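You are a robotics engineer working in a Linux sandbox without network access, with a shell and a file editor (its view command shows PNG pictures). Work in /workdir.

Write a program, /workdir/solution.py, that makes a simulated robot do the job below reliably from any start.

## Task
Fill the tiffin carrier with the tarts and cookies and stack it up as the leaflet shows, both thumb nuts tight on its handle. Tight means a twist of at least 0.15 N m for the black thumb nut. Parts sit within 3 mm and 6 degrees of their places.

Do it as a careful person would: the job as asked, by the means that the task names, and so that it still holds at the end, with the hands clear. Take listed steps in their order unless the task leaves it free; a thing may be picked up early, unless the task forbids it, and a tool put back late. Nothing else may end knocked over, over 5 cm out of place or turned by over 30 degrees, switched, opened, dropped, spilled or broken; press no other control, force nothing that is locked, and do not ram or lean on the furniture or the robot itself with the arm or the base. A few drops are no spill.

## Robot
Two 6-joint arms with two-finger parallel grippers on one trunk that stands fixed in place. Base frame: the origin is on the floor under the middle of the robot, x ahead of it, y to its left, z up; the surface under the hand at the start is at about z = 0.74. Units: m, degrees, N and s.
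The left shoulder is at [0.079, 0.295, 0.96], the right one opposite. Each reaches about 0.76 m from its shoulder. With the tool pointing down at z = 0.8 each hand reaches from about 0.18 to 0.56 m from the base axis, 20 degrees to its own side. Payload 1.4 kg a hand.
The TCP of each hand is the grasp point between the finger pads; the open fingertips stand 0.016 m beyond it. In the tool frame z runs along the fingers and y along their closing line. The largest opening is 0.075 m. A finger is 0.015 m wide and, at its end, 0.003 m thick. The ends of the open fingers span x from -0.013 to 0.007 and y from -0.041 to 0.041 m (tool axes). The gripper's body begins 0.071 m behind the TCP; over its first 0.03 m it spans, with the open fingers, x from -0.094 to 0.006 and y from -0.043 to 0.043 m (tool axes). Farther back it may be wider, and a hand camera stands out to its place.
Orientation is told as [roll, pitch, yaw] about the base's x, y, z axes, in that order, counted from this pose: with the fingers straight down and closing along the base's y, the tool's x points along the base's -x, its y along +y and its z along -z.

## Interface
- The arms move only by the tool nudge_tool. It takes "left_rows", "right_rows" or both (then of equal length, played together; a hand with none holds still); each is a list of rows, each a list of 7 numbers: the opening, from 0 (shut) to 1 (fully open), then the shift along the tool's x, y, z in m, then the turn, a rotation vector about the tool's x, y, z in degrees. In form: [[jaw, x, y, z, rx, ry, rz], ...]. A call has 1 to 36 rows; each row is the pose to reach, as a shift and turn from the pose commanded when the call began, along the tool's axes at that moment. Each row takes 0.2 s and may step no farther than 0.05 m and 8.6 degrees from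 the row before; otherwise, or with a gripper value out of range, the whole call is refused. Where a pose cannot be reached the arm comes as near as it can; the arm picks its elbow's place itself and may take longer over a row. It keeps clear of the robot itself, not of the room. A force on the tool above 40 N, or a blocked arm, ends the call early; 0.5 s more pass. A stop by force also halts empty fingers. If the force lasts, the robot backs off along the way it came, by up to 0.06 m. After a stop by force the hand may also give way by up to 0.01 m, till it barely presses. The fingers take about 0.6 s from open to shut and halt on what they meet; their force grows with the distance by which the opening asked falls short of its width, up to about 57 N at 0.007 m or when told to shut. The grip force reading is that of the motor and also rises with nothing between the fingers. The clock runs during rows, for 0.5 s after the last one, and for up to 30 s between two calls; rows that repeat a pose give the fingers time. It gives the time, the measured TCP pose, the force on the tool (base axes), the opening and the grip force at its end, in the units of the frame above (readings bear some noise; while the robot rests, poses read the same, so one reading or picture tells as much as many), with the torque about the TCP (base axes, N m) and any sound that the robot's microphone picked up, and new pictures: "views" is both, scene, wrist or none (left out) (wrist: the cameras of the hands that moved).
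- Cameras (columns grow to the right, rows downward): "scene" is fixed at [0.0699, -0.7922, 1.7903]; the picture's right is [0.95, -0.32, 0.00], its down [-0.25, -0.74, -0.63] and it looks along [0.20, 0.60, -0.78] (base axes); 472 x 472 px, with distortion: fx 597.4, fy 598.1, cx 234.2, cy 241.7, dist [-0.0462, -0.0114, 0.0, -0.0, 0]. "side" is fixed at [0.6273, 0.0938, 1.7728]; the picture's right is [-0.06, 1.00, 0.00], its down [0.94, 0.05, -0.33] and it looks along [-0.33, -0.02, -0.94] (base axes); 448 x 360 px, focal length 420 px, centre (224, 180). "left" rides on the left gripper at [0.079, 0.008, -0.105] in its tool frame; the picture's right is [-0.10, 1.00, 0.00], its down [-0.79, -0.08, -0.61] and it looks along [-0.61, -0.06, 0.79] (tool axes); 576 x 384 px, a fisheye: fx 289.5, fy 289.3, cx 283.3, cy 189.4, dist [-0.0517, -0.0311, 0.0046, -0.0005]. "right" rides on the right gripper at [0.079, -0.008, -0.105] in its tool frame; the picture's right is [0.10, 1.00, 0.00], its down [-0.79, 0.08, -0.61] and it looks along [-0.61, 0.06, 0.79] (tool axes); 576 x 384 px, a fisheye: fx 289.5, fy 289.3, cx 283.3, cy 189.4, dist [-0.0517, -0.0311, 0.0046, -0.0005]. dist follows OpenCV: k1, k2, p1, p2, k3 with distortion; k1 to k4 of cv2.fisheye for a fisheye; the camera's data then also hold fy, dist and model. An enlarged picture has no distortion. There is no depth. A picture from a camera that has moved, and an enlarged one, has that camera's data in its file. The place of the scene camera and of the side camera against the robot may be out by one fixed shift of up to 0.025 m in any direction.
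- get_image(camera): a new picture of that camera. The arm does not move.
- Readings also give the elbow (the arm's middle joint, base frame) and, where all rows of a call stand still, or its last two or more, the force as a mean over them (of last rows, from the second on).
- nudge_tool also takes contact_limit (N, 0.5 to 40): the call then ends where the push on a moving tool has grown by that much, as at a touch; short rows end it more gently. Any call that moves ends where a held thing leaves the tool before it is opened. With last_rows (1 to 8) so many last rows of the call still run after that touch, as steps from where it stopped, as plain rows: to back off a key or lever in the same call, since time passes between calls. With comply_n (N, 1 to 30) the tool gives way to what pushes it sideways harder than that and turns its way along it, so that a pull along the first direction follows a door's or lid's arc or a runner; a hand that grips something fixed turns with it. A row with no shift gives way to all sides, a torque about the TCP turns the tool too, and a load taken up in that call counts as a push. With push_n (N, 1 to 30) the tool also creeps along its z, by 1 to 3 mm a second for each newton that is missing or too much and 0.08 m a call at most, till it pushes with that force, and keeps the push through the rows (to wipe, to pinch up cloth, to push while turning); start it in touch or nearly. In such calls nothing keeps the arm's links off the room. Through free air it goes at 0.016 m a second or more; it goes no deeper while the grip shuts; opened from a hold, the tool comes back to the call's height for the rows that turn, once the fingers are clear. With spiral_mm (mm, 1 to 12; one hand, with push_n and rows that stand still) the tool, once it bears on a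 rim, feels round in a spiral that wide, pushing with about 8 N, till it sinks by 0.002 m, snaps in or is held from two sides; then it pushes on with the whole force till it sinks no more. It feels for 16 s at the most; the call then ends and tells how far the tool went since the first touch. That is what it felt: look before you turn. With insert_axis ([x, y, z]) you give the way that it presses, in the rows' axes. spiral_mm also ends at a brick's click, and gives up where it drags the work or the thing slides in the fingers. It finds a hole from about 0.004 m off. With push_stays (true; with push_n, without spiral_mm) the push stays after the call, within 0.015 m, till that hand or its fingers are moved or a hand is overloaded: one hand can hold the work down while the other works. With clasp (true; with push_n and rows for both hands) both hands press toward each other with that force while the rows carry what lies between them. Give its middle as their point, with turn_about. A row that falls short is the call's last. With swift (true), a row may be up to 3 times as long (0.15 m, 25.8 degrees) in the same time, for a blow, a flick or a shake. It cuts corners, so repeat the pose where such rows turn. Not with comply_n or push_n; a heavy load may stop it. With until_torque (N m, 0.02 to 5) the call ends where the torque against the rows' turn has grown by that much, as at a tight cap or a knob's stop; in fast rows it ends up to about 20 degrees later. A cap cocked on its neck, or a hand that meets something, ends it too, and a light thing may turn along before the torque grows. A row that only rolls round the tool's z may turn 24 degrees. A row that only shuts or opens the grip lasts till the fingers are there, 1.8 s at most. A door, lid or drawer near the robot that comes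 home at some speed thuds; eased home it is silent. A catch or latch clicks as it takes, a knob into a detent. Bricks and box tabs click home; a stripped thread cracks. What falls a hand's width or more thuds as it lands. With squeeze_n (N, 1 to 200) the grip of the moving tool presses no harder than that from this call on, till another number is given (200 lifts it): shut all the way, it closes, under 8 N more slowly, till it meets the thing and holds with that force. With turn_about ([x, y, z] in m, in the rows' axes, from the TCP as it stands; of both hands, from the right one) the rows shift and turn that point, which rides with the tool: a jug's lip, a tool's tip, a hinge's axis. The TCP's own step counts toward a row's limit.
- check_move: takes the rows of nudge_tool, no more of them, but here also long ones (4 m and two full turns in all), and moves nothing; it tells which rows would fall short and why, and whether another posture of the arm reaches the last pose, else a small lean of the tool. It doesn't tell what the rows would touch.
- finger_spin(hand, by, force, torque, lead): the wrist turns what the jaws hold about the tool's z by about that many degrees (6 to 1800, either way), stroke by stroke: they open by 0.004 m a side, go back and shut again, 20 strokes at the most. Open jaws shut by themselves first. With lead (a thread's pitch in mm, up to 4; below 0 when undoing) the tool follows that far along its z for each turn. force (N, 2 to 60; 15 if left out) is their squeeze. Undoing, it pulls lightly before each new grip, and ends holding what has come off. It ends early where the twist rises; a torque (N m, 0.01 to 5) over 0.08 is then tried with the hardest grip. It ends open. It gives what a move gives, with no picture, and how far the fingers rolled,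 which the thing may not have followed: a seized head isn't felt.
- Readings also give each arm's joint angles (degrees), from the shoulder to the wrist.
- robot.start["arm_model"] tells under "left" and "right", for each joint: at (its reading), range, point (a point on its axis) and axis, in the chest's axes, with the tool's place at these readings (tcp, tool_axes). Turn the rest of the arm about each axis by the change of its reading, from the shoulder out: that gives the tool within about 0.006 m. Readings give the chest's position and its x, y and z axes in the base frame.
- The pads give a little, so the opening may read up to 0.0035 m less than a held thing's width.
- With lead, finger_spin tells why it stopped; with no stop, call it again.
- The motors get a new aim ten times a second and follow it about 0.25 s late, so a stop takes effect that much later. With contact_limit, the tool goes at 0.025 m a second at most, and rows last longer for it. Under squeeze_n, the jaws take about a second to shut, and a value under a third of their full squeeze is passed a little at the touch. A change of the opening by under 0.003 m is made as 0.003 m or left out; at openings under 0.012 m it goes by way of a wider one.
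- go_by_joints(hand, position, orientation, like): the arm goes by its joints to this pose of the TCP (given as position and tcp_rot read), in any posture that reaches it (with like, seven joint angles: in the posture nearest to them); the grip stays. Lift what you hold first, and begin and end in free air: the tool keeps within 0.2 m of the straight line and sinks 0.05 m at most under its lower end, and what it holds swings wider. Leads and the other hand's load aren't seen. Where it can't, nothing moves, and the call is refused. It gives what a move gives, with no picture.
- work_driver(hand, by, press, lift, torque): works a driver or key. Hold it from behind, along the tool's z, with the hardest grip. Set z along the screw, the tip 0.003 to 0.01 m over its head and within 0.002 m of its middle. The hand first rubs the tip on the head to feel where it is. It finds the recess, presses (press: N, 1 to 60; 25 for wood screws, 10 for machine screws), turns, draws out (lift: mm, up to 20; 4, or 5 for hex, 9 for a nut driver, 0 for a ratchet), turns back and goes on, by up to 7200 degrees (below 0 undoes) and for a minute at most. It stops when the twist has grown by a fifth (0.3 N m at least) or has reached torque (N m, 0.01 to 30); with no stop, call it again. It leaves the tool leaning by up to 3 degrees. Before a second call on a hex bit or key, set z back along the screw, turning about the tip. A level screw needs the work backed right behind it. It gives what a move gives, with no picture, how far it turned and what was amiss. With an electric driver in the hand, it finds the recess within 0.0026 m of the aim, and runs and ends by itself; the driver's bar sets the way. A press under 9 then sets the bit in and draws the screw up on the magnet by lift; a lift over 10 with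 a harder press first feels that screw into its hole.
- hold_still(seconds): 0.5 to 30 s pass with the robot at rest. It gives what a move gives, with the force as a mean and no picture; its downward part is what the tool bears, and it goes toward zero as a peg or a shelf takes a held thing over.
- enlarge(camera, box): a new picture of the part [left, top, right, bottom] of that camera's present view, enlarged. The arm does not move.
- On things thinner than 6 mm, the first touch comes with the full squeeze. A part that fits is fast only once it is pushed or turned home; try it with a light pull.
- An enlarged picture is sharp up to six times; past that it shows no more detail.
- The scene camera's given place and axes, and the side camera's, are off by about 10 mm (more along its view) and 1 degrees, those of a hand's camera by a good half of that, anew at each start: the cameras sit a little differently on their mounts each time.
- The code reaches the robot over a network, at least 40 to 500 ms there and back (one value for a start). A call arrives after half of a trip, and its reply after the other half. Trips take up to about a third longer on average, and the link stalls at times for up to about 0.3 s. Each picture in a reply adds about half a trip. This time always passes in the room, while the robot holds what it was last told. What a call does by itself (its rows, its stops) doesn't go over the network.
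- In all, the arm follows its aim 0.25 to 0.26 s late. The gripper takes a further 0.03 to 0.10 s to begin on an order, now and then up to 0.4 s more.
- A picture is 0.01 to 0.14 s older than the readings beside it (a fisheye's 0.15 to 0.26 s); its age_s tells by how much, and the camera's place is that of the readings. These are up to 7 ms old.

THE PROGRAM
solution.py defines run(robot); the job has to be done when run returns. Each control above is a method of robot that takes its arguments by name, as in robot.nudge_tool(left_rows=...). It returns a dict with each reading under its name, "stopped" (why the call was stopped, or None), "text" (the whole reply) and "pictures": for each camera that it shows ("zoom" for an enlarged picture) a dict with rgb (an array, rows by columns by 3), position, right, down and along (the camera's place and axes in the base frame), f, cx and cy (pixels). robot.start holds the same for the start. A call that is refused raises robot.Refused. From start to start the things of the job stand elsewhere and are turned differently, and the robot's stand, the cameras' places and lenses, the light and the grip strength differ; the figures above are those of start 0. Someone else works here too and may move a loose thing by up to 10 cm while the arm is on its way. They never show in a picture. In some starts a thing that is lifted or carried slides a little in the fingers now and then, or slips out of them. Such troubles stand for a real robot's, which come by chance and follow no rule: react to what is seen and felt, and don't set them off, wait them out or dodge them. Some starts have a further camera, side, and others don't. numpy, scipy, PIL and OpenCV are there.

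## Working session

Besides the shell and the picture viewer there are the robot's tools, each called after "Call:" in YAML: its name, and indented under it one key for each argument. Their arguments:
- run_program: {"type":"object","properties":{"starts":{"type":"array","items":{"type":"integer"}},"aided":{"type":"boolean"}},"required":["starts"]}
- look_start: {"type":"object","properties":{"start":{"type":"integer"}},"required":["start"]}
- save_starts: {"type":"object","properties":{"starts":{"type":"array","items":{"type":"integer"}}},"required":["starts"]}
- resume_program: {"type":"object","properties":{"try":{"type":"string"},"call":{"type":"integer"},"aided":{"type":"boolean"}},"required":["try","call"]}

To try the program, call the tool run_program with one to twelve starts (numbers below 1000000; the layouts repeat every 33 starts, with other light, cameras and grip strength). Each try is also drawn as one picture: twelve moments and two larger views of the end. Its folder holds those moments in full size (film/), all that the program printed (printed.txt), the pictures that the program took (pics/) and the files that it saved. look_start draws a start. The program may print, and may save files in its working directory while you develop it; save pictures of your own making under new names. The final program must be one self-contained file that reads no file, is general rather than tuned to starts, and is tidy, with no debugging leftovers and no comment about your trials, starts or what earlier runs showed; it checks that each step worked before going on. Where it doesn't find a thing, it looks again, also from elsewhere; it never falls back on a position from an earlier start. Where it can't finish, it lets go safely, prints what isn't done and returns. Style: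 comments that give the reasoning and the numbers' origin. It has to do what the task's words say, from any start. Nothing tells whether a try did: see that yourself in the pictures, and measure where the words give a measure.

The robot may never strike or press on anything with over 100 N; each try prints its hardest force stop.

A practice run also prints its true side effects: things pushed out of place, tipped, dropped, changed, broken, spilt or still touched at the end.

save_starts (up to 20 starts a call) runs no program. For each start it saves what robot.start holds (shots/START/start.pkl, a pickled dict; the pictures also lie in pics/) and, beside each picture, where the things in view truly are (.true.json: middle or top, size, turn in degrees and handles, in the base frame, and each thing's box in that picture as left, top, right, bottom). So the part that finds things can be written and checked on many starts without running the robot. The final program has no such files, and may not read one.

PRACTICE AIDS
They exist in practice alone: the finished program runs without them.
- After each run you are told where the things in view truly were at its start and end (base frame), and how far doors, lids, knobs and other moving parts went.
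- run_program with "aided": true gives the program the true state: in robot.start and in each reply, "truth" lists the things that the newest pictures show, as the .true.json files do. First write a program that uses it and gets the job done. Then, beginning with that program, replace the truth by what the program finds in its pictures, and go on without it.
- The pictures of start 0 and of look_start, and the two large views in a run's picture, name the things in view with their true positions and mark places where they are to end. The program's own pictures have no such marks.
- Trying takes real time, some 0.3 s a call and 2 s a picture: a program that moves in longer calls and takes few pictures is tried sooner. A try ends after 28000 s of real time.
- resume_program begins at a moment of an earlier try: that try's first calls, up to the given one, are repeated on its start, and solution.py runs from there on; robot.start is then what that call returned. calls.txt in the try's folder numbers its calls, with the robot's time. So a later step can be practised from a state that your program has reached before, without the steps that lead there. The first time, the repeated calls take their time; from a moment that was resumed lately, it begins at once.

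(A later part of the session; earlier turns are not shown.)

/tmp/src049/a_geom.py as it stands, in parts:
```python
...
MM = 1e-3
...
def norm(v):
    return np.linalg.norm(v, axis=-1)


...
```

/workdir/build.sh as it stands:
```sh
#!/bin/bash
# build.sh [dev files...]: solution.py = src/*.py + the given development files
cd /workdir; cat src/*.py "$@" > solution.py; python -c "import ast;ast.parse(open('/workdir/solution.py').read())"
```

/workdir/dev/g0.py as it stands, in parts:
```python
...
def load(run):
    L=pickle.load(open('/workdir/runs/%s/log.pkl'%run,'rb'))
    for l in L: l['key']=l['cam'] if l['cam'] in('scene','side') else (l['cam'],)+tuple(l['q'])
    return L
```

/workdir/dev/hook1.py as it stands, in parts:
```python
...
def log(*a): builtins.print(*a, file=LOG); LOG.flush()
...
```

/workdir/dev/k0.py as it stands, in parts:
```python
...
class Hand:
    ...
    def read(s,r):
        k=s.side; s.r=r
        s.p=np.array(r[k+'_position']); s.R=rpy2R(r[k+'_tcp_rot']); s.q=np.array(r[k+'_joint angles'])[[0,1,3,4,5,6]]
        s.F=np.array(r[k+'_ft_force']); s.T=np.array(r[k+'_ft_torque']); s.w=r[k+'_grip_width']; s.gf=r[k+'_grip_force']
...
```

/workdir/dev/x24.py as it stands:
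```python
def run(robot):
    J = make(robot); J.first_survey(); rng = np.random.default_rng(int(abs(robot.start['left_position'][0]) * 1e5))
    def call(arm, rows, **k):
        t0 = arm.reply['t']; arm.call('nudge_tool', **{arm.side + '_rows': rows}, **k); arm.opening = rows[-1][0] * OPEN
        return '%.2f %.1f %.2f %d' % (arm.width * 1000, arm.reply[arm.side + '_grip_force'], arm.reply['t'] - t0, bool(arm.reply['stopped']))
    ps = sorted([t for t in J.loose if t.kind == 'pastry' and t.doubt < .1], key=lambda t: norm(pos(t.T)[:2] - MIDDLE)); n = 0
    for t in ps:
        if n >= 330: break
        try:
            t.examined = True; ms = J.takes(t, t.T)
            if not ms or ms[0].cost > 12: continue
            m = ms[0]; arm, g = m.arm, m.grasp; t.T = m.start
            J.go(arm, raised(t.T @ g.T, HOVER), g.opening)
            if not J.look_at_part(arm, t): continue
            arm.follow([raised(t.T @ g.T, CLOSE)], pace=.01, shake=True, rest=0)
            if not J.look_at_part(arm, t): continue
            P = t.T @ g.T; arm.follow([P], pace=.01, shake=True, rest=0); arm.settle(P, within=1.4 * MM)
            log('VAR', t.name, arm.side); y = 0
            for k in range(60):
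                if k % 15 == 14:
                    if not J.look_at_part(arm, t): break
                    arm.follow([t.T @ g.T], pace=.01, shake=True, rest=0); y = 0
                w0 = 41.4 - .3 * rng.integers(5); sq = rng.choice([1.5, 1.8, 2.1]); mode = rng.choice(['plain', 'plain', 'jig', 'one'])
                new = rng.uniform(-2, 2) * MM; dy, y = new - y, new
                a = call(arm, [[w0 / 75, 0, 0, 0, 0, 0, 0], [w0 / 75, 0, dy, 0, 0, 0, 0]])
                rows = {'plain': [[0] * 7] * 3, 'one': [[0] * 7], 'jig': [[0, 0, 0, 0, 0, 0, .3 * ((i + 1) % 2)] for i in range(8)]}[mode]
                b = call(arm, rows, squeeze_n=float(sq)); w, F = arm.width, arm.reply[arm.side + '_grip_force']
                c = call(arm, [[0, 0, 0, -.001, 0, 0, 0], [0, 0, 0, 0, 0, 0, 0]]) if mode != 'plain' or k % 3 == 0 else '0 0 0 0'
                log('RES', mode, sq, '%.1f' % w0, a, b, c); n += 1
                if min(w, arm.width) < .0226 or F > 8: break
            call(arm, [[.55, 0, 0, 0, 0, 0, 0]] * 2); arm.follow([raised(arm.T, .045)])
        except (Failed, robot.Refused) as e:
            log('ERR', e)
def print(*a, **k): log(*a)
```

```bash
cd /workdir; cat > /tmp/g6.py <<'E'
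import glob,re,collections,numpy as np,sys
R=[]
for f in sorted(glob.glob('runs/%s*/log.txt'%sys.argv[1])):
    rr=[]; k=0
    for l in open(f):
        if l.startswith('VAR'): k=0; name=l.split()[1]
        if l.startswith('RES'):
            p=l.split(); v=[float(x) for x in p[2:]]; k+=1
            rr.append(dict(mode=p[1],sq=v[0],w0=v[1],wo=v[2],w=v[6],F=v[7],t=v[8],st=v[9],w2=v[10],F2=v[11],st2=v[13],s=f.split('/')[1][9:],k=k,name=name))
    for m in set(r['mode'] for r in rr):
        med=np.median([r['t']-(r['w0']-r['w'])/15*(m!='jig') for r in rr if r['mode']==m])
        for r in rr:
            if r['mode']==m: r['dt']=r['t']-(r['w0']-r['w'])/15*(m!='jig')-med
    R+=rr
def table(key,rows):
    D=collections.defaultdict(list)
    for r in rows: D[key(r)].append(r)
    for k in sorted(D):
        w=np.array([min(r['w'],r['w2'] or 99) for r in D[k]]); print('%-22s %3d'%(k,len(w)),' '.join('%3d'%x for x in np.histogram(w,np.r_[-1,np.arange(22.5,28.6,.5),99])[0]),'long',sum(r['dt']>.22 for r in D[k]))
if __name__=='__main__':
    print('bins <22.5, 22.5..28.5 by .5, more')
    table(lambda r:(r['mode'],r['sq']),R); table(lambda r:r['w0'],[r for r in R if r['mode']!='jig'])
    for r in R:
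        if min(r['w'],r['w2'] or 99)<22.9 or r['F']>8: print(' '.join('%s'%(round(v,1) if isinstance(v,float) else v) for v in r.values()))
E
python /tmp/g6.py 050
```

```text
bins <22.5, 22.5..28.5 by .5, more
('jig', 1.5)            59   3   0   3   5   9   8  13   6   5   0   4   3   0   0 long 17
('jig', 1.8)            49   1   0   1   4   5  11   8   5   6   3   3   2   0   0 long 8
('jig', 2.1)            50   1   0   0   3   5  19   9   3   1   4   5   0   0   0 long 4
('one', 1.5)            46   2   0   0   3   7   8   9   4   1   4   5   3   0   0 long 7
('one', 1.8)            62   1   0   4   8   6  24   5   3   4   2   3   2   0   0 long 15
('one', 2.1)            62   3   0   1   4  10  18  12   4   5   3   2   0   0   0 long 10
('plain', 1.5)         121   4   0   3   4   8  27  25  10   7  10  13   9   1   0 long 33
('plain', 1.8)         105   4   0   4  12  15  15  23   3  11   9   7   2   0   0 long 27
('plain', 2.1)         104   1   0   2   7  21  24  19   9   5  10   6   0   0   0 long 19
40.2                    97   3   0   2   7  27  14  11   1   0   2  20  10   0   0 long 21
40.5                    99   4   0   9  11  25  15   8   8   9   1   6   3   0   0 long 29
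40.8                    99   3   0   3   8   9  33  18   6   8   8   1   2   0   0 long 27
41.1                   102   1   0   0   7   4  32  25   6   8  13   4   1   1   0 long 18
41.4                   103   4   0   0   5   2  22  31  12   8  14   5   0   0   0 long 16
one 1.8 40.8 40.8 25.6 8.5 1.6 0.0 24.8 3.7 0.0 138 2 pineapple 0.0
plain 2.1 40.2 40.0 21.7 11.2 2.5 0.0 21.0 5.4 0.0 138 4 chocolate 0.3
one 1.8 40.2 40.9 26.4 10.9 1.6 0.0 24.8 2.8 0.0 138 1 chocolate 0.1
one 1.5 40.5 40.5 23.1 6.2 2.6 0.0 19.8 4.6 0.0 138 52 cashew 0.9
one 2.1 40.8 40.4 25.6 10.4 1.6 0.0 24.4 3.7 0.0 138 6 pineapple 0.0
one 2.1 40.5 40.4 25.3 9.1 1.6 0.0 24.3 4.8 0.0 138 3 cashew 0.0
one 1.8 40.5 40.9 25.8 9.7 1.8 0.0 24.9 3.4 0.0 141 1 pineapple 0.2
plain 1.8 40.2 40.6 21.2 9.6 2.8 0.0 20.9 5.7 0.0 141 28 pineapple 0.5
one 1.5 41.4 40.9 25.8 10.2 1.6 0.0 24.6 3.7 0.0 141 1 cashew -0.1
jig 2.1 40.2 39.7 20.6 9.5 2.7 0.0 20.6 6.1 0.0 141 2 cashew 0.4
one 1.5 40.5 40.9 23.8 20.2 2.4 0.0 21.5 6.1 0.0 141 9 chocolate 0.6
jig 1.8 40.5 40.3 20.9 8.6 2.8 0.0 20.9 6.0 0.0 141 37 cashew 0.5
plain 1.5 41.4 41.2 22.0 11.4 2.6 0.0 18.8 6.5 0.0 141 13 cashew 0.3
one 1.8 41.1 40.6 24.6 11.8 2.2 0.0 23.5 5.9 0.0 141 2 pineapple 0.5
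one 2.1 41.1 41.1 25.8 8.6 1.6 0.0 24.9 3.5 0.0 142 1 chocolate -0.1
one 1.5 40.5 39.9 24.9 8.6 1.7 0.0 23.7 3.3 0.0 142 15 cashew -0.0
plain 1.8 41.4 41.7 20.1 1.0 3.1 0.0 0.0 0.0 0.0 142 20 pineapple 0.6
one 1.8 40.8 40.5 25.8 10.5 1.7 0.0 24.6 3.9 0.0 142 1 cashew 0.0
one 1.8 40.8 40.5 22.8 0.7 2.4 0.0 21.6 6.0 0.0 142 16 cashew 0.5
one 1.5 40.8 41.1 26.1 9.4 1.7 0.0 24.9 3.2 0.0 142 9 chocolate 0.1
one 2.1 41.4 40.8 26.4 11.8 1.7 0.0 24.6 3.6 0.0 142 1 chocolate 0.0
one 2.1 41.1 41.4 26.4 8.8 1.7 0.0 25.2 3.1 0.0 142 18 cashew 0.1
plain 1.5 41.4 41.0 22.0 12.8 2.8 0.0 0.0 0.0 0.0 151 11 cashew 0.2
one 1.5 41.4 41.0 25.6 8.1 1.9 0.0 24.8 3.1 0.0 151 6 cashew -0.1
one 1.8 41.4 41.0 27.4 12.1 2.0 0.0 23.8 5.9 0.0 151 13 cashew 0.1
one 1.8 41.4 41.4 26.6 11.1 1.9 0.0 24.8 2.9 0.0 151 14 pineapple -0.0
plain 1.8 40.5 40.3 22.3 13.8 2.8 0.0 0.0 0.0 0.0 151 11 chocolate 0.2
one 2.1 41.1 40.7 26.3 8.3 1.9 0.0 25.2 3.6 0.0 151 26 cashew -0.0
jig 1.5 41.1 41.1 23.3 5.5 2.9 0.0 18.9 16.6 0.0 156 1 chocolate 0.5
one 2.1 40.5 40.3 27.4 12.0 1.9 0.0 21.1 5.0 0.0 156 38 pineapple 0.2
plain 1.8 40.2 40.0 22.2 2.8 2.6 0.0 0.0 0.0 0.0 156 30 pineapple 0.3
one 1.5 40.8 40.3 26.3 9.0 1.7 0.0 25.2 2.8 0.0 156 3 cashew -0.1
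one 2.1 40.2 40.7 26.3 8.5 1.6 0.0 25.2 2.8 0.0 156 15 cashew -0.1
jig 1.5 40.5 40.3 25.5 18.3 2.8 0.0 20.7 21.2 0.0 156 22 chocolate 0.4
jig 1.5 40.8 41.1 21.5 18.6 2.9 0.0 21.5 5.9 0.0 156 13 cashew 0.5
one 2.1 40.5 40.3 24.8 8.2 1.7 0.0 24.1 4.9 0.0 156 5 cashew -0.2
one 2.1 41.4 41.3 22.1 15.0 2.7 0.0 22.0 6.1 0.0 163 12 pineapple 0.5
one 1.5 41.1 41.3 26.3 8.2 1.9 0.0 25.1 3.3 0.0 163 24 cashew -0.0
one 2.1 40.2 40.0 25.9 8.7 1.8 0.0 24.8 4.0 0.0 163 5 chocolate -0.1
plain 1.5 40.8 41.1 22.1 12.0 2.9 0.0 21.5 5.8 0.0 163 1 cashew 0.3
one 2.1 40.8 41.3 26.5 1.0 1.9 0.0 21.7 5.5 0.0 163 15 pineapple -0.0
plain 1.5 41.1 41.2 22.5 11.2 2.9 0.0 21.5 5.0 0.0 163 7 chocolate 0.4
one 2.1 40.5 40.3 26.7 10.5 2.1 0.0 25.1 3.9 0.0 163 10 chocolate 0.2
```

```bash
cd /workdir; cat > /tmp/g7.py <<'E'
import sys; sys.argv=['','050']; exec(open('/tmp/g6.py').read().split("if __name__")[0])
for s in set(r['s'] for r in R):
    rr=[r for r in R if r['s']==s]
    def gen(seed):
        rng=np.random.default_rng(seed)
        while True: yield round(41.4-.3*rng.integers(5),1),rng.choice([1.5,1.8,2.1]),rng.choice(['plain','plain','jig','one']),rng.uniform(-2,2)
    for seed in [x+d for x in range(15000,50000,10) for d in (0,-1)]:
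        g=gen(seed)
        if all((lambda q:q[:3]==(r['w0'],r['sq'],r['mode']))(next(g)) for r in rr[:6]): break
    else: print('no seed',s); continue
    g=gen(seed)
    # measured hand shift
    P=[];last={}
    for l in open('runs/050_start%s/calls.log'%s):
        m=re.match(r'(\d+) (\w+) rows (\d+) pos \[(.*?)\] rot \[(.*?)\] F \[(.*?)\] w (\S+) gf (\S+)(.*)',l)
        if m:
            p=np.array(eval(m[4]))*1000; F=np.array(eval(m[6]))
            if 'squeeze' in m[9]: P.append((np.linalg.norm(last[m[2]][0]-last.get('g',(p,))[0]),np.linalg.norm(p-last[m[2]][0]),np.linalg.norm(F-last[m[2]][1]))); last['g']=(p,F)
            last[m[2]]=(p,F)
    for r,p in zip(rr,P):
        if r['k']==1 or r['k']%15==0: y=0
        new=next(g)[3]; r['dy']=abs(new-y); y=new; r['moved'],r['yield'],r['dF']=p
R=[r for r in R if 'dy' in r]
import pickle; pickle.dump(R,open('/tmp/R.pkl','wb'))
table(lambda r:'dy %.1f'%(r['dy']//.8*.8),R); table(lambda r:'moved %.1f'%min(r['moved']//.5*.5,3),R); table(lambda r:'yield %.1f'%min(r['yield']//.3*.3,1.5),R)
table(lambda r:r['s'],R); table(lambda r:r['name'],R); table(lambda r:'k %02d'%(r['k']//10*10 if r['k']>1 else -1),R)
E
python /tmp/g7.py
```

```text
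dy 0.0                 242   8   0   8  19  34  54  55  12  13  19  12   8   0   0 long 56
dy 0.8                 178   3   0   8  14  18  40  35  14  15  10  15   5   1   0 long 35
dy 1.6                 136   7   0   1   7  17  35  21  11   8  10  13   6   0   0 long 27
dy 2.4                  81   2   0   1   9  13  18  10   8   7   5   6   2   0   0 long 19
dy 3.2                  21   0   0   0   1   4   7   2   2   2   1   2   0   0   0 long 3
moved 0.0              183   4   0   8  13  23  33  47  11   5  17  12   9   1   0 long 43
moved 0.5              149   5   0   9  11  14  31  28  12  12  10  11   6   0   0 long 32
moved 1.0              112   2   0   0   8  16  32  15   8  14   5   9   3   0   0 long 25
moved 1.5               78   2   0   0  11  11  17  16   2   6   7   4   2   0   0 long 16
moved 2.0               36   2   0   0   1   3  15   4   4   2   1   3   1   0   0 long 4
moved 2.5               26   1   0   0   1  11   5   3   2   1   0   2   0   0   0 long 7
moved 3.0               74   4   0   1   5   8  21  10   8   5   5   7   0   0   0 long 13
yield 0.0              209   3   0   5  18  22  48  45  16  12  15  19   5   1   0 long 43
yield 0.3              193   6   0   8  13  21  34  32  17  16  18  18  10   0   0 long 48
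yield 0.6               84   3   0   1   7  14  22  21   3   5   3   4   1   0   0 long 15
yield 0.9               60   1   0   1   3  12  16   7   5   3   5   3   4   0   0 long 10
yield 1.2               36   1   0   1   4   2  13   8   2   2   1   2   0   0   0 long 6
yield 1.5               76   6   0   2   5  15  21  10   4   7   3   2   1   0   0 long 18
138                    128   2   0   0   3  27  44  21   1  14  10   6   0   0   0 long 14
141                     93   5   0   1  11  11  27  15   3   4   2   7   7   0   0 long 22
142                    141   2   0   4   8  19  44  18  11  15   7   9   4   0   0 long 31
151                     95   2   0   7  12   4  12  15  17   0   9  12   4   1   0 long 18
156                    127   5   0   2  14  18  16  29  14   8   6  10   5   0   0 long 33
163                     74   4   0   4   2   7  11  25   1   4  11   4   1   0   0 long 22
cashew                 275   8   0   5  20  32  64  66  23   9  17  21   9   1   0 long 38
chocolate               95   6   0   2   9  14  17  16   4   2  12  12   1   0   0 long 34
pineapple              288   6   0  11  21  40  73  41  20  34  16  15  11   0   0 long 68
k -1                    46   2   0   0   2   3  14   7   6   2   5   5   0   0   0 long 8
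k 00                   250   4   0   9  23  30  49  58  17   4  25  21  10   0   0 long 56
k 10                   174   7   0   7   7  21  40  35  14  11   9  16   6   1   0 long 40
k 20                    85   3   0   2  13  11  21  14   3   8   2   3   5   0   0 long 19
k 30                    48   3   0   0   4   6  17   5   3   8   0   2   0   0   0 long 6
k 40                    30   0   0   0   1  10   7   4   0   4   3   1   0   0   0 long 6
k 50                    23   1   0   0   0   5   5   0   3   8   1   0   0   0   0 long 5
k 60                     2   0   0   0   0   0   1   0   1   0   0   0   0   0   0 long 0
```

```bash
cd /workdir; python - <<'E'
import glob,re,collections
D=collections.defaultdict(list)
for f in sorted(glob.glob('runs/040*/log.txt'))+sorted(glob.glob('runs/042*/log.txt')):
    for l in open(f):
        if l.startswith('VAR'): cur=[]; D[l.split()[1]].append(cur)
        if l.startswith('RES'): cur.append([tuple(map(float,m)) for m in re.findall(r'(\d+\.\d)/(\d+\.\d)',re.split('again|up',l)[0])][-1])
for v in 'A B H C E D P28'.split():
    print(v)
    for c in D[v][:10]:
        low=[F<.7 for w,F in c]; k=next((i for i in range(len(c)) if all(low[i:i+4])),None)
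        if v=='P28': print('    n',len(c),' '.join('%.0f/%.1f'%x for x in c[:14]))
        elif k is not None and k<len(c)-1: print('    dent at',k,' '.join('%.1f/%.1f'%x for x in c[max(k-3,0):k+3]))
E
grep -h "^RES [BD]" runs/040_start13/log.txt | head -18 | cut -c1-110
```

```text
A
    dent at 6 26.4/2.1 26.6/2.6 26.4/1.0 26.4/0.0 26.4/0.0 26.4/0.1
    dent at 8 25.9/2.2 25.4/2.8 25.9/2.8 26.4/0.1 26.4/0.1 26.4/0.0
    dent at 8 25.2/2.7 26.6/2.0 27.1/1.5 26.6/0.0 26.6/0.0 26.6/0.1
    dent at 7 26.3/2.6 26.6/1.5 26.3/1.7 26.3/0.0 26.3/0.0 26.3/0.1
B
    dent at 10 26.4/2.1 25.9/2.7 26.2/1.4 26.9/0.1 26.9/0.2 26.9/0.0
    dent at 2 25.7/3.0 26.4/0.7 26.4/0.0 26.4/0.0 26.4/0.1
    dent at 1 25.4/2.4 25.9/0.0 25.9/0.4 26.2/0.5
    dent at 4 26.1/0.1 26.2/0.5 26.2/1.0 26.3/0.2 26.3/0.5 26.3/0.3
    dent at 2 24.6/3.8 25.1/2.9 26.7/0.1 26.7/0.1 26.7/0.1
H
    dent at 3 26.7/1.9 25.7/3.1 25.7/2.3 26.4/0.0 26.4/0.0 26.4/0.1
    dent at 9 26.4/2.2 26.8/1.2 25.6/2.4 26.4/0.1 26.4/0.0 26.4/0.0
C
    dent at 0 26.4/0.0 26.4/0.1 26.4/0.1
    dent at 0 26.4/0.0 26.4/0.2 26.4/0.1
    dent at 1 25.7/2.5 26.9/0.0 26.9/0.0 26.9/0.1
    dent at 1 25.6/2.9 26.7/0.0 26.7/0.0 26.7/0.1
    dent at 4 25.2/2.9 25.6/2.1 25.2/3.2 26.4/0.1 26.4/0.0 26.4/0.0
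    dent at 4 26.5/2.0 25.9/2.4 24.0/5.2 26.7/0.1 26.7/0.1 26.7/0.1
E
    dent at 1 27.6/1.5 27.1/0.5 27.1/0.1 27.1/0.1
    dent at 0 27.6/0.0 27.6/0.0 27.6/0.1
    dent at 1 27.3/1.2 27.6/0.5 27.9/0.0 27.9/0.1
    dent at 2 27.4/1.6 19.6/11.0 27.7/0.0 27.7/0.1 27.7/0.1
    dent at 2 27.3/1.2 27.3/0.9 27.3/0.2 27.3/0.0 27.3/0.0
D
    dent at 6 25.6/2.5 25.9/2.9 25.6/2.7 27.4/0.1 26.3/0.2 26.3/0.4
    dent at 2 26.9/1.4 25.4/3.2 27.1/0.0 28.3/0.0 26.2/0.1
    dent at 8 26.0/2.5 25.4/3.0 25.4/2.5 26.0/0.0 26.0/0.0 26.0/0.0
    dent at 1 26.4/2.2 27.3/0.0 26.4/0.5 26.4/0.2
    dent at 0 27.4/0.0 26.4/0.2 25.4/0.5
    dent at 2 26.3/1.7 18.7/12.1 26.0/0.0 26.0/0.0 26.0/0.1
    dent at 5 25.5/0.7 26.6/0.1 25.8/1.1 25.8/0.5 25.8/0.2 25.8/0.1
    dent at 0 27.3/0.1 26.5/0.2 26.5/0.1
P28
    n 42 28/0.3 29/1.2 28/0.0 28/0.1 28/0.0 28/0.2 28/0.1 28/0.2 28/0.0 28/0.1 28/0.1 28/0.1 28/0.1 28/0.0
    n 42 28/1.3 28/0.7 28/0.7 29/0.8 26/1.8 28/4.4 27/1.8 27/33.5 28/0.0 28/0.0 28/0.1 28/0.1 28/0.0 28/0.1
    n 42 27/2.0 27/2.0 26/1.7 28/3.0 28/0.0 28/0.0 28/0.1 28/0.0 28/0.0 28/0.1 28/0.1 28/0.0 28/0.1 28/0.1
    n 42 30/0.3 28/0.2 28/0.1 28/0.8 28/0.1 28/0.1 28/0.1 28/0.1 28/0.0 28/0.1 28/0.0 28/0.0 28/0.0 28/0.2
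    n 42 27/1.8 27/1.6 27/1.9 28/0.2 27/2.0 27/1.8 28/0.5 28/1.4 28/0.5 28/0.1 28/0.1 28/0.2 28/0.1 28/0.0
    n 42 28/7.4 27/1.6 28/1.2 28/0.6 29/0.1 29/0.1 29/0.1 29/0.0 29/0.0 29/0.1 29/0.0 29/0.1 29/0.0 29/0.0
RES B 4.0s 33.1/0.0 29.0/0.4 26.4/1.9!
RES B 3.8s 32.4/0.1 29.3/0.6 25.9/2.1! again 25.9/2.8
RES B 3.7s 32.9/0.2 30.0/0.2 26.2/2.5!
RES B 3.7s 32.2/0.0 29.3/0.5 25.7/3.1! again 25.7/3.0
RES B 3.7s 32.6/0.1 29.8/0.0 26.2/2.5!
RES B 4.0s 32.2/0.0 29.3/0.6 26.4/1.7! again 26.4/1.2
RES B 3.9s 32.4/0.0 29.5/0.4 25.9/2.3! up 25.9/2.4 down 25.9/2.3
RES B 3.9s 33.1/0.1 30.0/0.1 26.4/2.1! again 26.4/2.2
RES B 3.8s 32.4/0.1 29.3/0.4 25.9/2.7!
RES B 3.9s 32.9/0.1 29.8/0.5 26.2/1.4! again 26.2/2.6
RES B 4.5s 32.2/0.0 29.3/0.2 26.9/0.1
RES B 4.1s 32.9/0.1 29.8/0.0 26.9/0.2 again 26.9/0.1
RES B 4.1s 32.9/0.0 29.8/0.1 26.9/0.0
RES B 3.9s 32.9/0.0 29.8/0.1 26.9/0.0 again 26.9/0.0 up 26.9/0.1 down 26.9/0.1
RES D 10.1s 26.9/1.4
RES D 5.1s 25.4/3.2 again 25.4/2.5
RES D 10.3s 27.1/0.0
RES D 5.1s 28.3/0.0 again 28.3/0.0
```

```bash
cd /workdir; python - <<'E'
import pickle,numpy as np,collections
R=pickle.load(open('/tmp/R.pkl','rb'))
for s in set(r['s'] for r in R):
    for m in ('plain','one','jig'):
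        rr=[r for r in R if r['s']==s and r['mode']==m]; med=np.median([r['t'] for r in rr])
        for r in rr: r['dt']=r['t']-med; r['wf']=r['w2'] or r['w']; r['Ff']=r['F2'] if r['w2'] else r['F']
print('rows: travel w0-w 12..21 by .3 ; cols dt -.3..1 by .1')
H=np.histogram2d([r['w0']-r['wf'] for r in R if r['mode']!='jig'],[r['dt'] for r in R if r['mode']!='jig'],[np.arange(12.6,21,.4),np.arange(-.35,1.1,.1)])[0].astype(int)
for t,h in zip(np.arange(12.6,21,.4),H): print('%.1f'%t,' '.join('%3s'%(x or '.') for x in h))
for key in ('sq','w0','name'):
    D=collections.defaultdict(list)
    for r in R: D[r[key]].append(r['w0']-r['wf'])
    for k in sorted(D): print(key,k,len(D[k]),np.histogram(D[k],[0,14.2,15.5,16.9,18.2,99])[0])
E
```

```text
rows: travel w0-w 12..21 by .3 ; cols dt -.3..1 by .1
12.6   .   .   4  10   1   .   .   .   .   .   .   .   .   .
13.0   .   1  10   8   .   1   2   .   .   .   .   .   .   .
13.4   .   .   .   2   .   .   .   .   1   .   1   .   .   .
13.8   .   1   1   5   5   6   .   .   .   .   .   .   .   .
14.2   1   5   7   4   5   7   1   1   .   .   .   .   .   .
14.6   .   4   3  11   3   6   1   .   .   1   .   .   .   .
15.0   3  10   7  10   3   4   .   .   1   .   .   .   .   .
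15.4   1   9  15  18   .   3   1   1   2   1   .   .   .   .
15.8   .   1  29  84   4   4   .   2   1   2   .   .   .   .
16.2   .   .  16  51   2   3   .   2   9   3   .   .   .   .
16.6   .   .   1   7   .   .   .   8   6   1   .   2   .   .
17.0   .   .   1   .   .   .   .   5  14   3   2   .   .   .
17.4   .   .   1   .   1   .   .   3   2   1   .   .   .   .
17.8   .   .   .   .   .   .   .   1   1   .   .   .   .   .
18.2   .   .   .   .   .   .   .   .   .   .   .   .   .   .
18.6   .   .   .   .   .   .   .   .   .   .   .   1   .   .
19.0   .   .   1   .   1   .   .   .   2   1   3   .   .   .
19.4   .   .   .   .   .   .   .   .   .   1   .   .   .   .
19.8   .   .   .   .   .   .   .   .   .   .   .   .   .   .
20.2   .   .   .   .   .   .   .   .   .   .   .   .   .   .
sq 1.5 226 [ 43  48 109  17   9]
sq 1.8 216 [ 22  54 109  26   5]
sq 2.1 216 [ 14  45 141  11   5]
w0 40.2 127 [38 29 53  4  3]
w0 40.5 138 [22 28 68 14  6]
w0 40.8 131 [13 25 78 11  4]
w0 41.1 137 [ 6 29 84 16  2]
w0 41.4 125 [ 0 36 76  9  4]
name cashew 275 [ 36  51 164  16   8]
name chocolate 95 [14 23 44  8  6]
name pineapple 288 [ 29  73 151  30   5]
```

```bash
cd /workdir; python - <<'E'
s=open('dev/x24.py').read()
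s=s.replace("n >= 330","n >= 520").replace("range(60)","range(120)").replace("k % 15 == 14","k % 30 == 29")
a=s.index("                w0 = 41.4"); b=s.index("                log('RES'")
s=s[:a]+'''                w0 = 42.0 - .6 * rng.integers(4); sq = rng.choice([1.9, 2.2, 2.5]); mode = rng.choice(['still', 'shift', 'shift', 'pre'])
                new = y if mode == 'still' else rng.uniform(-2, 2) * MM; dy, y = new - y, new
                pre = [[w / 75, 0, dy, 0, 0, 0, 0] for w in (w0, 31.5, 31.5, w0, w0)] if mode == 'pre' else []
                a = call(arm, [[w0 / 75, 0, 0, 0, 0, 0, 0], [w0 / 75, 0, dy, 0, 0, 0, 0]] + pre)
                b = call(arm, [[0] * 7] * 3, squeeze_n=float(sq)); w, F = arm.width, arm.reply[arm.side + '_grip_force']
                c = '0 0 0 0'
'''+s[b:]
s=s.replace("if min(w, arm.width) < .0226 or F > 8: break","lows = lows + 1 if F < .7 else 0\n                if w < .0224 or F > 9 or lows > 1: break").replace("y = 0\n            for k","y = lows = 0\n            for k")
open('dev/x25.py','w').write(s)
E
./build.sh dev/hook0.py dev/hook1.py dev/x25.py; sed -n 18,34p dev/x25.py | cut -c1-200
```

```text
            log('VAR', t.name, arm.side); y = lows = 0
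            for k in range(120):
                if k % 30 == 29:
                    if not J.look_at_part(arm, t): break
                    arm.follow([t.T @ g.T], pace=.01, shake=True, rest=0); y = 0
                w0 = 42.0 - .6 * rng.integers(4); sq = rng.choice([1.9, 2.2, 2.5]); mode = rng.choice(['still', 'shift', 'shift', 'pre'])
                new = y if mode == 'still' else rng.uniform(-2, 2) * MM; dy, y = new - y, new
                pre = [[w / 75, 0, dy, 0, 0, 0, 0] for w in (w0, 31.5, 31.5, w0, w0)] if mode == 'pre' else []
                a = call(arm, [[w0 / 75, 0, 0, 0, 0, 0, 0], [w0 / 75, 0, dy, 0, 0, 0, 0]] + pre)
                b = call(arm, [[0] * 7] * 3, squeeze_n=float(sq)); w, F = arm.width, arm.reply[arm.side + '_grip_force']
                c = '0 0 0 0'
                log('RES', mode, sq, '%.1f' % w0, a, b, c); n += 1
                lows = lows + 1 if F < .7 else 0
                if w < .0224 or F > 9 or lows > 1: break
            call(arm, [[.55, 0, 0, 0, 0, 0, 0]] * 2); arm.follow([raised(arm.T, .045)])
        except (Failed, robot.Refused) as e:
            log('ERR', e)
```

Call:
run_program:
  starts: [142,156,141,151,146,163,148]

```text
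start 142: the program ran to its end; ended at 2180 s after 1103 calls; force stops 0; side effects: tiffin pineapple3 broken; tiffin cashew1 broken; picture: runs/051_start142/film.png
truly, at the start (base frame, m): tiffin carrier base middle [0.519, -0.015, 0.803], turned -103.0 degrees; green tiffin tier middle [0.361, 0.31, 0.755], turned -96.0 degrees; baked pineapple tart middle [0.558, -0.187, 0.759], turned -118.0 degrees; baked pineapple tart middle [0.587, -0.294, 0.759], turned -65.0 degrees; baked pineapple tart middle [0.63, -0.063, 0.751], turned -143.0 degrees; baked pineapple tart middle [0.679, 0.03, 0.751], turned -154.0 degrees; yellow tiffin tier middle [0.385, 0.149, 0.755], turned 1.0 degrees; chocolate tart middle [0.48, -0.351, 0.751], turned -6.0 degrees; chocolate tart middle [0.312, -0.078, 0.751], turned -162.0 degrees; chocolate tart middle [0.431, -0.145, 0.759], turned -172.0 degrees; chocolate tart middle [0.426, -0.338, 0.751], turned 159.0 degrees; pink tiffin tier middle [0.619, 0.324, 0.755], turned -59.0 degrees; cashew cookie middle [0.355, -0.403, 0.751], turned 160.0 degrees; cashew cookie middle [0.683, -0.148, 0.751], turned 74.0 degrees; cashew cookie middle [0.307, -0.131, 0.751], turned 98.0 degrees; cashew cookie middle [0.667, -0.211, 0.751], turned -153.0 degrees
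truly, at the end (base frame, m): tiffin carrier base middle [0.519, -0.015, 0.803], turned -103.0 degrees; green tiffin tier middle [0.361, 0.31, 0.755], turned -96.0 degrees; baked pineapple tart middle [0.558, -0.183, 0.759], turned -116.0 degrees; baked pineapple tart middle [0.6, -0.301, 0.754], turned -37.0 degrees; baked pineapple tart middle [0.63, -0.062, 0.751], turned -145.0 degrees; baked pineapple tart middle [0.683, 0.03, 0.751], turned -155.0 degrees; yellow tiffin tier middle [0.385, 0.149, 0.755], turned 1.0 degrees; chocolate tart middle [0.48, -0.354, 0.751], turned -5.0 degrees; chocolate tart middle [0.315, -0.079, 0.751], turned -163.0 degrees; chocolate tart middle [0.43, -0.143, 0.759], turned -171.0 degrees; chocolate tart middle [0.432, -0.342, 0.751], turned 165.0 degrees; pink tiffin tier middle [0.619, 0.324, 0.755], turned -59.0 degrees; cashew cookie middle [0.358, -0.404, 0.751], turned 155.0 degrees; cashew cookie middle [0.697, -0.149, 0.751], turned 81.0 degrees; cashew cookie middle [0.307, -0.131, 0.751], turned 98.0 degrees; cashew cookie middle [0.676, -0.212, 0.751], turned -156.0 degrees

start 156: the program ran to its end; ended at 1171 s after 556 calls; force stops 0; side effects: tiffin cashew1 broken; picture: runs/051_start156/film.png
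truly, at the start (base frame, m): tiffin carrier base middle [0.468, 0.001, 0.803], turned -92.0 degrees; green tiffin tier middle [0.336, 0.327, 0.755], turned -54.0 degrees; baked pineapple tart middle [0.339, -0.212, 0.759], turned 89.0 degrees; baked pineapple tart middle [0.564, -0.146, 0.751], turned 16.0 degrees; baked pineapple tart middle [0.569, 0.016, 0.751], turned 49.0 degrees; baked pineapple tart middle [0.502, -0.231, 0.759], turned 12.0 degrees; yellow tiffin tier middle [0.352, 0.152, 0.755], turned 2.0 degrees; chocolate tart middle [0.389, -0.193, 0.759], turned -141.0 degrees; chocolate tart middle [0.388, -0.275, 0.759], turned -41.0 degrees; chocolate tart middle [0.403, -0.123, 0.759], turned 84.0 degrees; chocolate tart middle [0.289, -0.133, 0.754], turned 129.0 degrees; pink tiffin tier middle [0.588, 0.35, 0.755], turned -172.0 degrees; cashew cookie middle [0.33, -0.334, 0.751], turned -160.0 degrees; cashew cookie middle [0.621, -0.169, 0.751], turned -29.0 degrees; cashew cookie middle [0.278, -0.198, 0.751], turned 117.0 degrees; cashew cookie middle [0.631, -0.246, 0.751], turned -119.0 degrees
truly, at the end (base frame, m): tiffin carrier base middle [0.468, 0.001, 0.803], turned -92.0 degrees; green tiffin tier middle [0.336, 0.327, 0.755], turned -54.0 degrees; baked pineapple tart middle [0.339, -0.212, 0.759], turned 89.0 degrees; baked pineapple tart middle [0.572, -0.144, 0.751], turned 15.0 degrees; baked pineapple tart middle [0.604, -0.012, 0.751], turned 38.0 degrees; baked pineapple tart middle [0.502, -0.231, 0.759], turned 12.0 degrees; yellow tiffin tier middle [0.352, 0.152, 0.755], turned 2.0 degrees; chocolate tart middle [0.389, -0.193, 0.759], turned -141.0 degrees; chocolate tart middle [0.388, -0.275, 0.759],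 turned -41.0 degrees; chocolate tart middle [0.403, -0.123, 0.759], turned 84.0 degrees; chocolate tart middle [0.266, -0.079, 0.751], turned 172.0 degrees; pink tiffin tier middle [0.588, 0.35, 0.755], turned -172.0 degrees; cashew cookie middle [0.33, -0.335, 0.751], turned -159.0 degrees; cashew cookie middle [0.621, -0.169, 0.751], turned -30.0 degrees; cashew cookie middle [0.278, -0.198, 0.751], turned 113.0 degrees; cashew cookie middle [0.636, -0.248, 0.751], turned -115.0 degrees

start 141: the program ran to its end; ended at 1480 s after 764 calls; force stops 0; side effects: tiffin pineapple3 broken; tiffin chocolate3 broken; picture: runs/051_start141/film.png
truly, at the start (base frame, m): tiffin carrier base middle [0.484, 0.088, 0.803], turned -92.0 degrees; green tiffin tier middle [0.286, 0.452, 0.755], turned -94.0 degrees; baked pineapple tart middle [0.272, 0.103, 0.751], turned 95.0 degrees; baked pineapple tart middle [0.306, -0.098, 0.759], turned 165.0 degrees; baked pineapple tart middle [0.262, -0.021, 0.751], turned 73.0 degrees; baked pineapple tart middle [0.679, -0.085, 0.751], turned -130.0 degrees; yellow tiffin tier middle [0.356, 0.251, 0.755], turned -5.0 degrees; chocolate tart middle [0.444, -0.068, 0.759], turned -83.0 degrees; chocolate tart middle [0.373, -0.145, 0.759], turned 175.0 degrees; chocolate tart middle [0.319, -0.017, 0.759], turned 85.0 degrees; chocolate tart middle [0.263, -0.169, 0.751], turned 26.0 degrees; pink tiffin tier middle [0.489, 0.401, 0.755], turned -180.0 degrees; cashew cookie middle [0.242, -0.098, 0.751], turned -51.0 degrees; cashew cookie middle [0.603, -0.13, 0.751], turned -169.0 degrees; cashew cookie middle [0.323, -0.262, 0.751], turned 37.0 degrees; cashew cookie middle [0.615, -0.063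, 0.751], turned 124.0 degrees
truly, at the end (base frame, m): tiffin carrier base middle [0.484, 0.088, 0.803], turned -92.0 degrees; green tiffin tier middle [0.286, 0.452, 0.755], turned -94.0 degrees; baked pineapple tart middle [0.273, 0.096, 0.751], turned 91.0 degrees; baked pineapple tart middle [0.306, -0.098, 0.759], turned 165.0 degrees; baked pineapple tart middle [0.261, -0.025, 0.751], turned 76.0 degrees; baked pineapple tart middle [0.683, -0.083, 0.751], turned -130.0 degrees; yellow tiffin tier middle [0.356, 0.251, 0.755], turned -5.0 degrees; chocolate tart middle [0.444, -0.068, 0.759], turned -83.0 degrees; chocolate tart middle [0.319, -0.017, 0.759], turned 85.0 degrees; chocolate tart middle [0.264, -0.169, 0.751], turned 25.0 degrees; pink tiffin tier middle [0.489, 0.401, 0.755], turned -180.0 degrees; cashew cookie middle [0.242, -0.102, 0.751], turned -52.0 degrees; cashew cookie middle [0.606, -0.129, 0.751], turned -164.0 degrees; cashew cookie middle [0.323, -0.262, 0.751], turned 39.0 degrees; cashew cookie middle [0.618, -0.061, 0.751], turned 124.0 degrees; blue tiffin lid middle [0.539, 0.259, 0.754], turned 11.0 degrees

start 151: the program ran to its end; ended at 1044 s after 463 calls; force stops 0; side effects: tiffin pineapple0 broken; tiffin chocolate2 broken; tiffin cashew0 broken; tiffin cashew3 broken; picture: runs/051_start151/film.png
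truly, at the start (base frame, m): tiffin carrier base middle [0.461, -0.036, 0.803], turned -91.0 degrees; green tiffin tier middle [0.264, 0.268, 0.755], turned -2.0 degrees; baked pineapple tart middle [0.203, -0.3, 0.751], turned 80.0 degrees; baked pineapple tart middle [0.327, -0.293, 0.759], turned 115.0 degrees; baked pineapple tart middle [0.466, -0.155, 0.756], turned -43.0 degrees; baked pineapple tart middle [0.323, -0.225, 0.759], turned 85.0 degrees; yellow tiffin tier middle [0.296, 0.094, 0.755], turned -1.0 degrees; chocolate tart middle [0.206, -0.223, 0.751], turned 13.0 degrees; chocolate tart middle [0.407, -0.198, 0.759], turned 151.0 degrees; chocolate tart middle [0.356, -0.41, 0.751], turned -57.0 degrees; chocolate tart middle [0.44, -0.329, 0.759], turned 93.0 degrees; pink tiffin tier middle [0.575, 0.286, 0.755], turned 39.0 degrees; cashew cookie middle [0.564, -0.019, 0.751], turned 138.0 degrees; cashew cookie middle [0.553, -0.314, 0.751], turned 59.0 degrees; cashew cookie middle [0.232, -0.408, 0.751], turned -87.0 degrees; cashew cookie middle [0.268, -0.124, 0.751], turned -7.0 degrees
truly, at the end (base frame, m): tiffin carrier base middle [0.461, -0.036, 0.803], turned -91.0 degrees; green tiffin tier middle [0.264, 0.268, 0.755], turned -2.0 degrees; baked pineapple tart middle [0.201, -0.3, 0.751], turned 84.0 degrees; baked pineapple tart middle [0.327, -0.293, 0.759], turned 115.0 degrees; baked pineapple tart middle [0.466, -0.155, 0.756], turned -43.0 degrees; baked pineapple tart middle [0.323, -0.225, 0.759], turned 85.0 degrees; yellow tiffin tier middle [0.296, 0.094, 0.755], turned -1.0 degrees; chocolate tart middle [0.205, -0.221, 0.751], turned 10.0 degrees; chocolate tart middle [0.407, -0.198, 0.759], turned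 151.0 degrees; chocolate tart middle [0.357, -0.412, 0.751], turned -60.0 degrees; chocolate tart middle [0.44, -0.329, 0.759], turned 93.0 degrees; pink tiffin tier middle [0.575, 0.286, 0.755], turned 39.0 degrees; cashew cookie middle [0.567, -0.018, 0.751], turned 137.0 degrees; cashew cookie middle [0.553, -0.313, 0.751], turned 59.0 degrees; cashew cookie middle [0.234, -0.409, 0.751], turned -90.0 degrees; cashew cookie middle [0.268, -0.124, 0.751], turned -8.0 degrees

start 146: the program ran to its end; ended at 1310 s after 659 calls; force stops 0; side effects: tiffin pineapple0 broken; tiffin pineapple2 broken; tiffin chocolate1 broken; tiffin cashew1 broken; tiffin cashew3 broken; picture: runs/051_start146/film.png
truly, at the start (base frame, m): tiffin carrier base middle [0.492, 0.008, 0.803], turned 4.0 degrees; green tiffin tier middle [0.31, 0.305, 0.755], turned -95.0 degrees; baked pineapple tart middle [0.536, -0.137, 0.751], turned 107.0 degrees; baked pineapple tart middle [0.284, -0.213, 0.759], turned 29.0 degrees; baked pineapple tart middle [0.543, -0.28, 0.751], turned 176.0 degrees; baked pineapple tart middle [0.396, -0.176, 0.759], turned 12.0 degrees; yellow tiffin tier middle [0.285, 0.146, 0.755], turned 5.0 degrees; chocolate tart middle [0.208, -0.151, 0.751], turned -8.0 degrees; chocolate tart middle [0.487, -0.282, 0.759], turned -162.0 degrees; chocolate tart middle [0.297, -0.402, 0.751], turned 175.0 degrees; chocolate tart middle [0.608, -0.189, 0.751], turned -179.0 degrees; pink tiffin tier middle [0.498, 0.31, 0.755], turned 95.0 degrees; cashew cookie middle [0.468, -0.134, 0.759], turned -155.0 degrees; cashew cookie middle [0.354, -0.362, 0.751], turned 109.0 degrees; cashew cookie middle [0.48, -0.189, 0.759],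 turned -140.0 degrees; cashew cookie middle [0.256, -0.109, 0.755], turned 94.0 degrees
truly, at the end (base frame, m): tiffin carrier base middle [0.492, 0.008, 0.803], turned 4.0 degrees; green tiffin tier middle [0.31, 0.305, 0.755], turned -95.0 degrees; baked pineapple tart middle [0.538, -0.137, 0.751], turned 111.0 degrees; baked pineapple tart middle [0.285, -0.209, 0.759], turned 30.0 degrees; baked pineapple tart middle [0.543, -0.281, 0.751], turned 174.0 degrees; baked pineapple tart middle [0.396, -0.176, 0.759], turned 12.0 degrees; yellow tiffin tier middle [0.285, 0.146, 0.755], turned 5.0 degrees; chocolate tart middle [0.207, -0.15, 0.751], turned -7.0 degrees; chocolate tart middle [0.485, -0.282, 0.759], turned -161.0 degrees; chocolate tart middle [0.298, -0.402, 0.751], turned 174.0 degrees; chocolate tart middle [0.59, -0.248, 0.751], turned -179.0 degrees; pink tiffin tier middle [0.498, 0.31, 0.755], turned 95.0 degrees; cashew cookie middle [0.468, -0.134, 0.759], turned -155.0 degrees; cashew cookie middle [0.359, -0.365, 0.751], turned 110.0 degrees; cashew cookie middle [0.48, -0.189, 0.759], turned -140.0 degrees; cashew cookie middle [0.255, -0.105, 0.754], turned 93.0 degrees

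start 163: the program ran to its end; ended at 1445 s after 635 calls; force stops 0; side effects: tiffin pineapple2 broken; picture: runs/051_start163/film.png
truly, at the start (base frame, m): tiffin carrier base middle [0.5, -0.016, 0.803], turned -8.0 degrees; green tiffin tier middle [0.292, 0.375, 0.755], turned 164.0 degrees; baked pineapple tart middle [0.205, -0.133, 0.751], turned -10.0 degrees; baked pineapple tart middle [0.217, -0.285, 0.751], turned -115.0 degrees; baked pineapple tart middle [0.269, -0.047, 0.751], turned 59.0 degrees; baked pineapple tart middle [0.425, -0.283, 0.759], turned -12.0 degrees; yellow tiffin tier middle [0.3, 0.155, 0.755], turned -3.0 degrees; chocolate tart middle [0.206, -0.007, 0.751], turned -19.0 degrees; chocolate tart middle [0.408, -0.195, 0.759], turned -121.0 degrees; chocolate tart middle [0.36, -0.352, 0.751], turned 102.0 degrees; chocolate tart middle [0.295, -0.353, 0.751], turned -162.0 degrees; pink tiffin tier middle [0.49, 0.303, 0.755], turned 178.0 degrees; cashew cookie middle [0.458, -0.174, 0.759], turned -81.0 degrees; cashew cookie middle [0.523, -0.121, 0.751], turned -159.0 degrees; cashew cookie middle [0.328, -0.208, 0.759], turned -21.0 degrees; cashew cookie middle [0.538, -0.272, 0.751], turned 154.0 degrees
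truly, at the end (base frame, m): tiffin carrier base middle [0.5, -0.016, 0.803], turned -8.0 degrees; green tiffin tier middle [0.292, 0.375, 0.755], turned 164.0 degrees; baked pineapple tart middle [0.205, -0.131, 0.751], turned -14.0 degrees; baked pineapple tart middle [0.215, -0.285, 0.751], turned -112.0 degrees; baked pineapple tart middle [0.269, -0.048, 0.751], turned 61.0 degrees; baked pineapple tart middle [0.425, -0.283, 0.759], turned -12.0 degrees; yellow tiffin tier middle [0.3, 0.155, 0.755], turned -3.0 degrees; chocolate tart middle [0.206, -0.006, 0.751], turned -19.0 degrees; chocolate tart middle [0.408, -0.195, 0.759], turned -121.0 degrees; chocolate tart middle [0.36, -0.352, 0.751], turned 101.0 degrees; chocolate tart middle [0.296, -0.355, 0.751], turned -167.0 degrees; pink tiffin tier middle [0.49, 0.303, 0.755], turned 178.0 degrees; cashew cookie middle [0.458, -0.174, 0.759], turned -81.0 degrees; cashew cookie middle [0.525, -0.123, 0.751], turned -164.0 degrees; cashew cookie middle [0.328, -0.208, 0.759], turned -21.0 degrees; cashew cookie middle [0.539, -0.271, 0.751], turned 158.0 degrees

start 148: the program ran to its end; ended at 1261 s after 656 calls; force stops 0; side effects: tiffin chocolate2 broken; tiffin cashew0 broken; tiffin cashew2 broken; picture: runs/051_start148/film.png
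truly, at the start (base frame, m): tiffin carrier base middle [0.456, 0.142, 0.803], turned 21.0 degrees; green tiffin tier middle [0.318, 0.468, 0.755], turned -82.0 degrees; baked pineapple tart middle [0.273, -0.045, 0.759], turned -50.0 degrees; baked pineapple tart middle [0.22, -0.111, 0.751], turned 121.0 degrees; baked pineapple tart middle [0.477, -0.064, 0.759], turned -80.0 degrees; baked pineapple tart middle [0.219, 0.167, 0.751], turned -28.0 degrees; yellow tiffin tier middle [0.271, 0.303, 0.755], turned -4.0 degrees; chocolate tart middle [0.256, 0.094, 0.751], turned -105.0 degrees; chocolate tart middle [0.23, -0.194, 0.751], turned -63.0 degrees; chocolate tart middle [0.406, -0.048, 0.759], turned -91.0 degrees; chocolate tart middle [0.363, -0.132, 0.759], turned 99.0 degrees; pink tiffin tier middle [0.496, 0.483, 0.755], turned -52.0 degrees; cashew cookie middle [0.46, -0.009, 0.759], turned 101.0 degrees; cashew cookie middle [0.346, -0.195, 0.751], turned 118.0 degrees; cashew cookie middle [0.21, 0.032, 0.751], turned 89.0 degrees; cashew cookie middle [0.342, 0.007, 0.759], turned 167.0 degrees
truly, at the end (base frame, m): tiffin carrier base middle [0.456, 0.142, 0.803], turned 21.0 degrees; green tiffin tier middle [0.318, 0.468, 0.755], turned -82.0 degrees; baked pineapple tart middle [0.273, -0.045, 0.759], turned -50.0 degrees; baked pineapple tart middle [0.22, -0.111, 0.751], turned 121.0 degrees; baked pineapple tart middle [0.476, -0.065, 0.759], turned -79.0 degrees; baked pineapple tart middle [0.219, 0.164, 0.751], turned -30.0 degrees; yellow tiffin tier middle [0.271, 0.303, 0.755], turned -4.0 degrees; chocolate tart middle [0.255, 0.095, 0.751], turned -105.0 degrees; chocolate tart middle [0.228, -0.201, 0.751], turned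 -68.0 degrees; chocolate tart middle [0.412, -0.042, 0.759], turned -85.0 degrees; chocolate tart middle [0.363, -0.132, 0.759], turned 97.0 degrees; pink tiffin tier middle [0.496, 0.483, 0.755], turned -52.0 degrees; cashew cookie middle [0.46, -0.007, 0.759], turned 101.0 degrees; cashew cookie middle [0.346, -0.196, 0.751], turned 113.0 degrees; cashew cookie middle [0.21, 0.032, 0.751], turned 89.0 degrees; cashew cookie middle [0.342, 0.007, 0.759], turned 167.0 degrees
```

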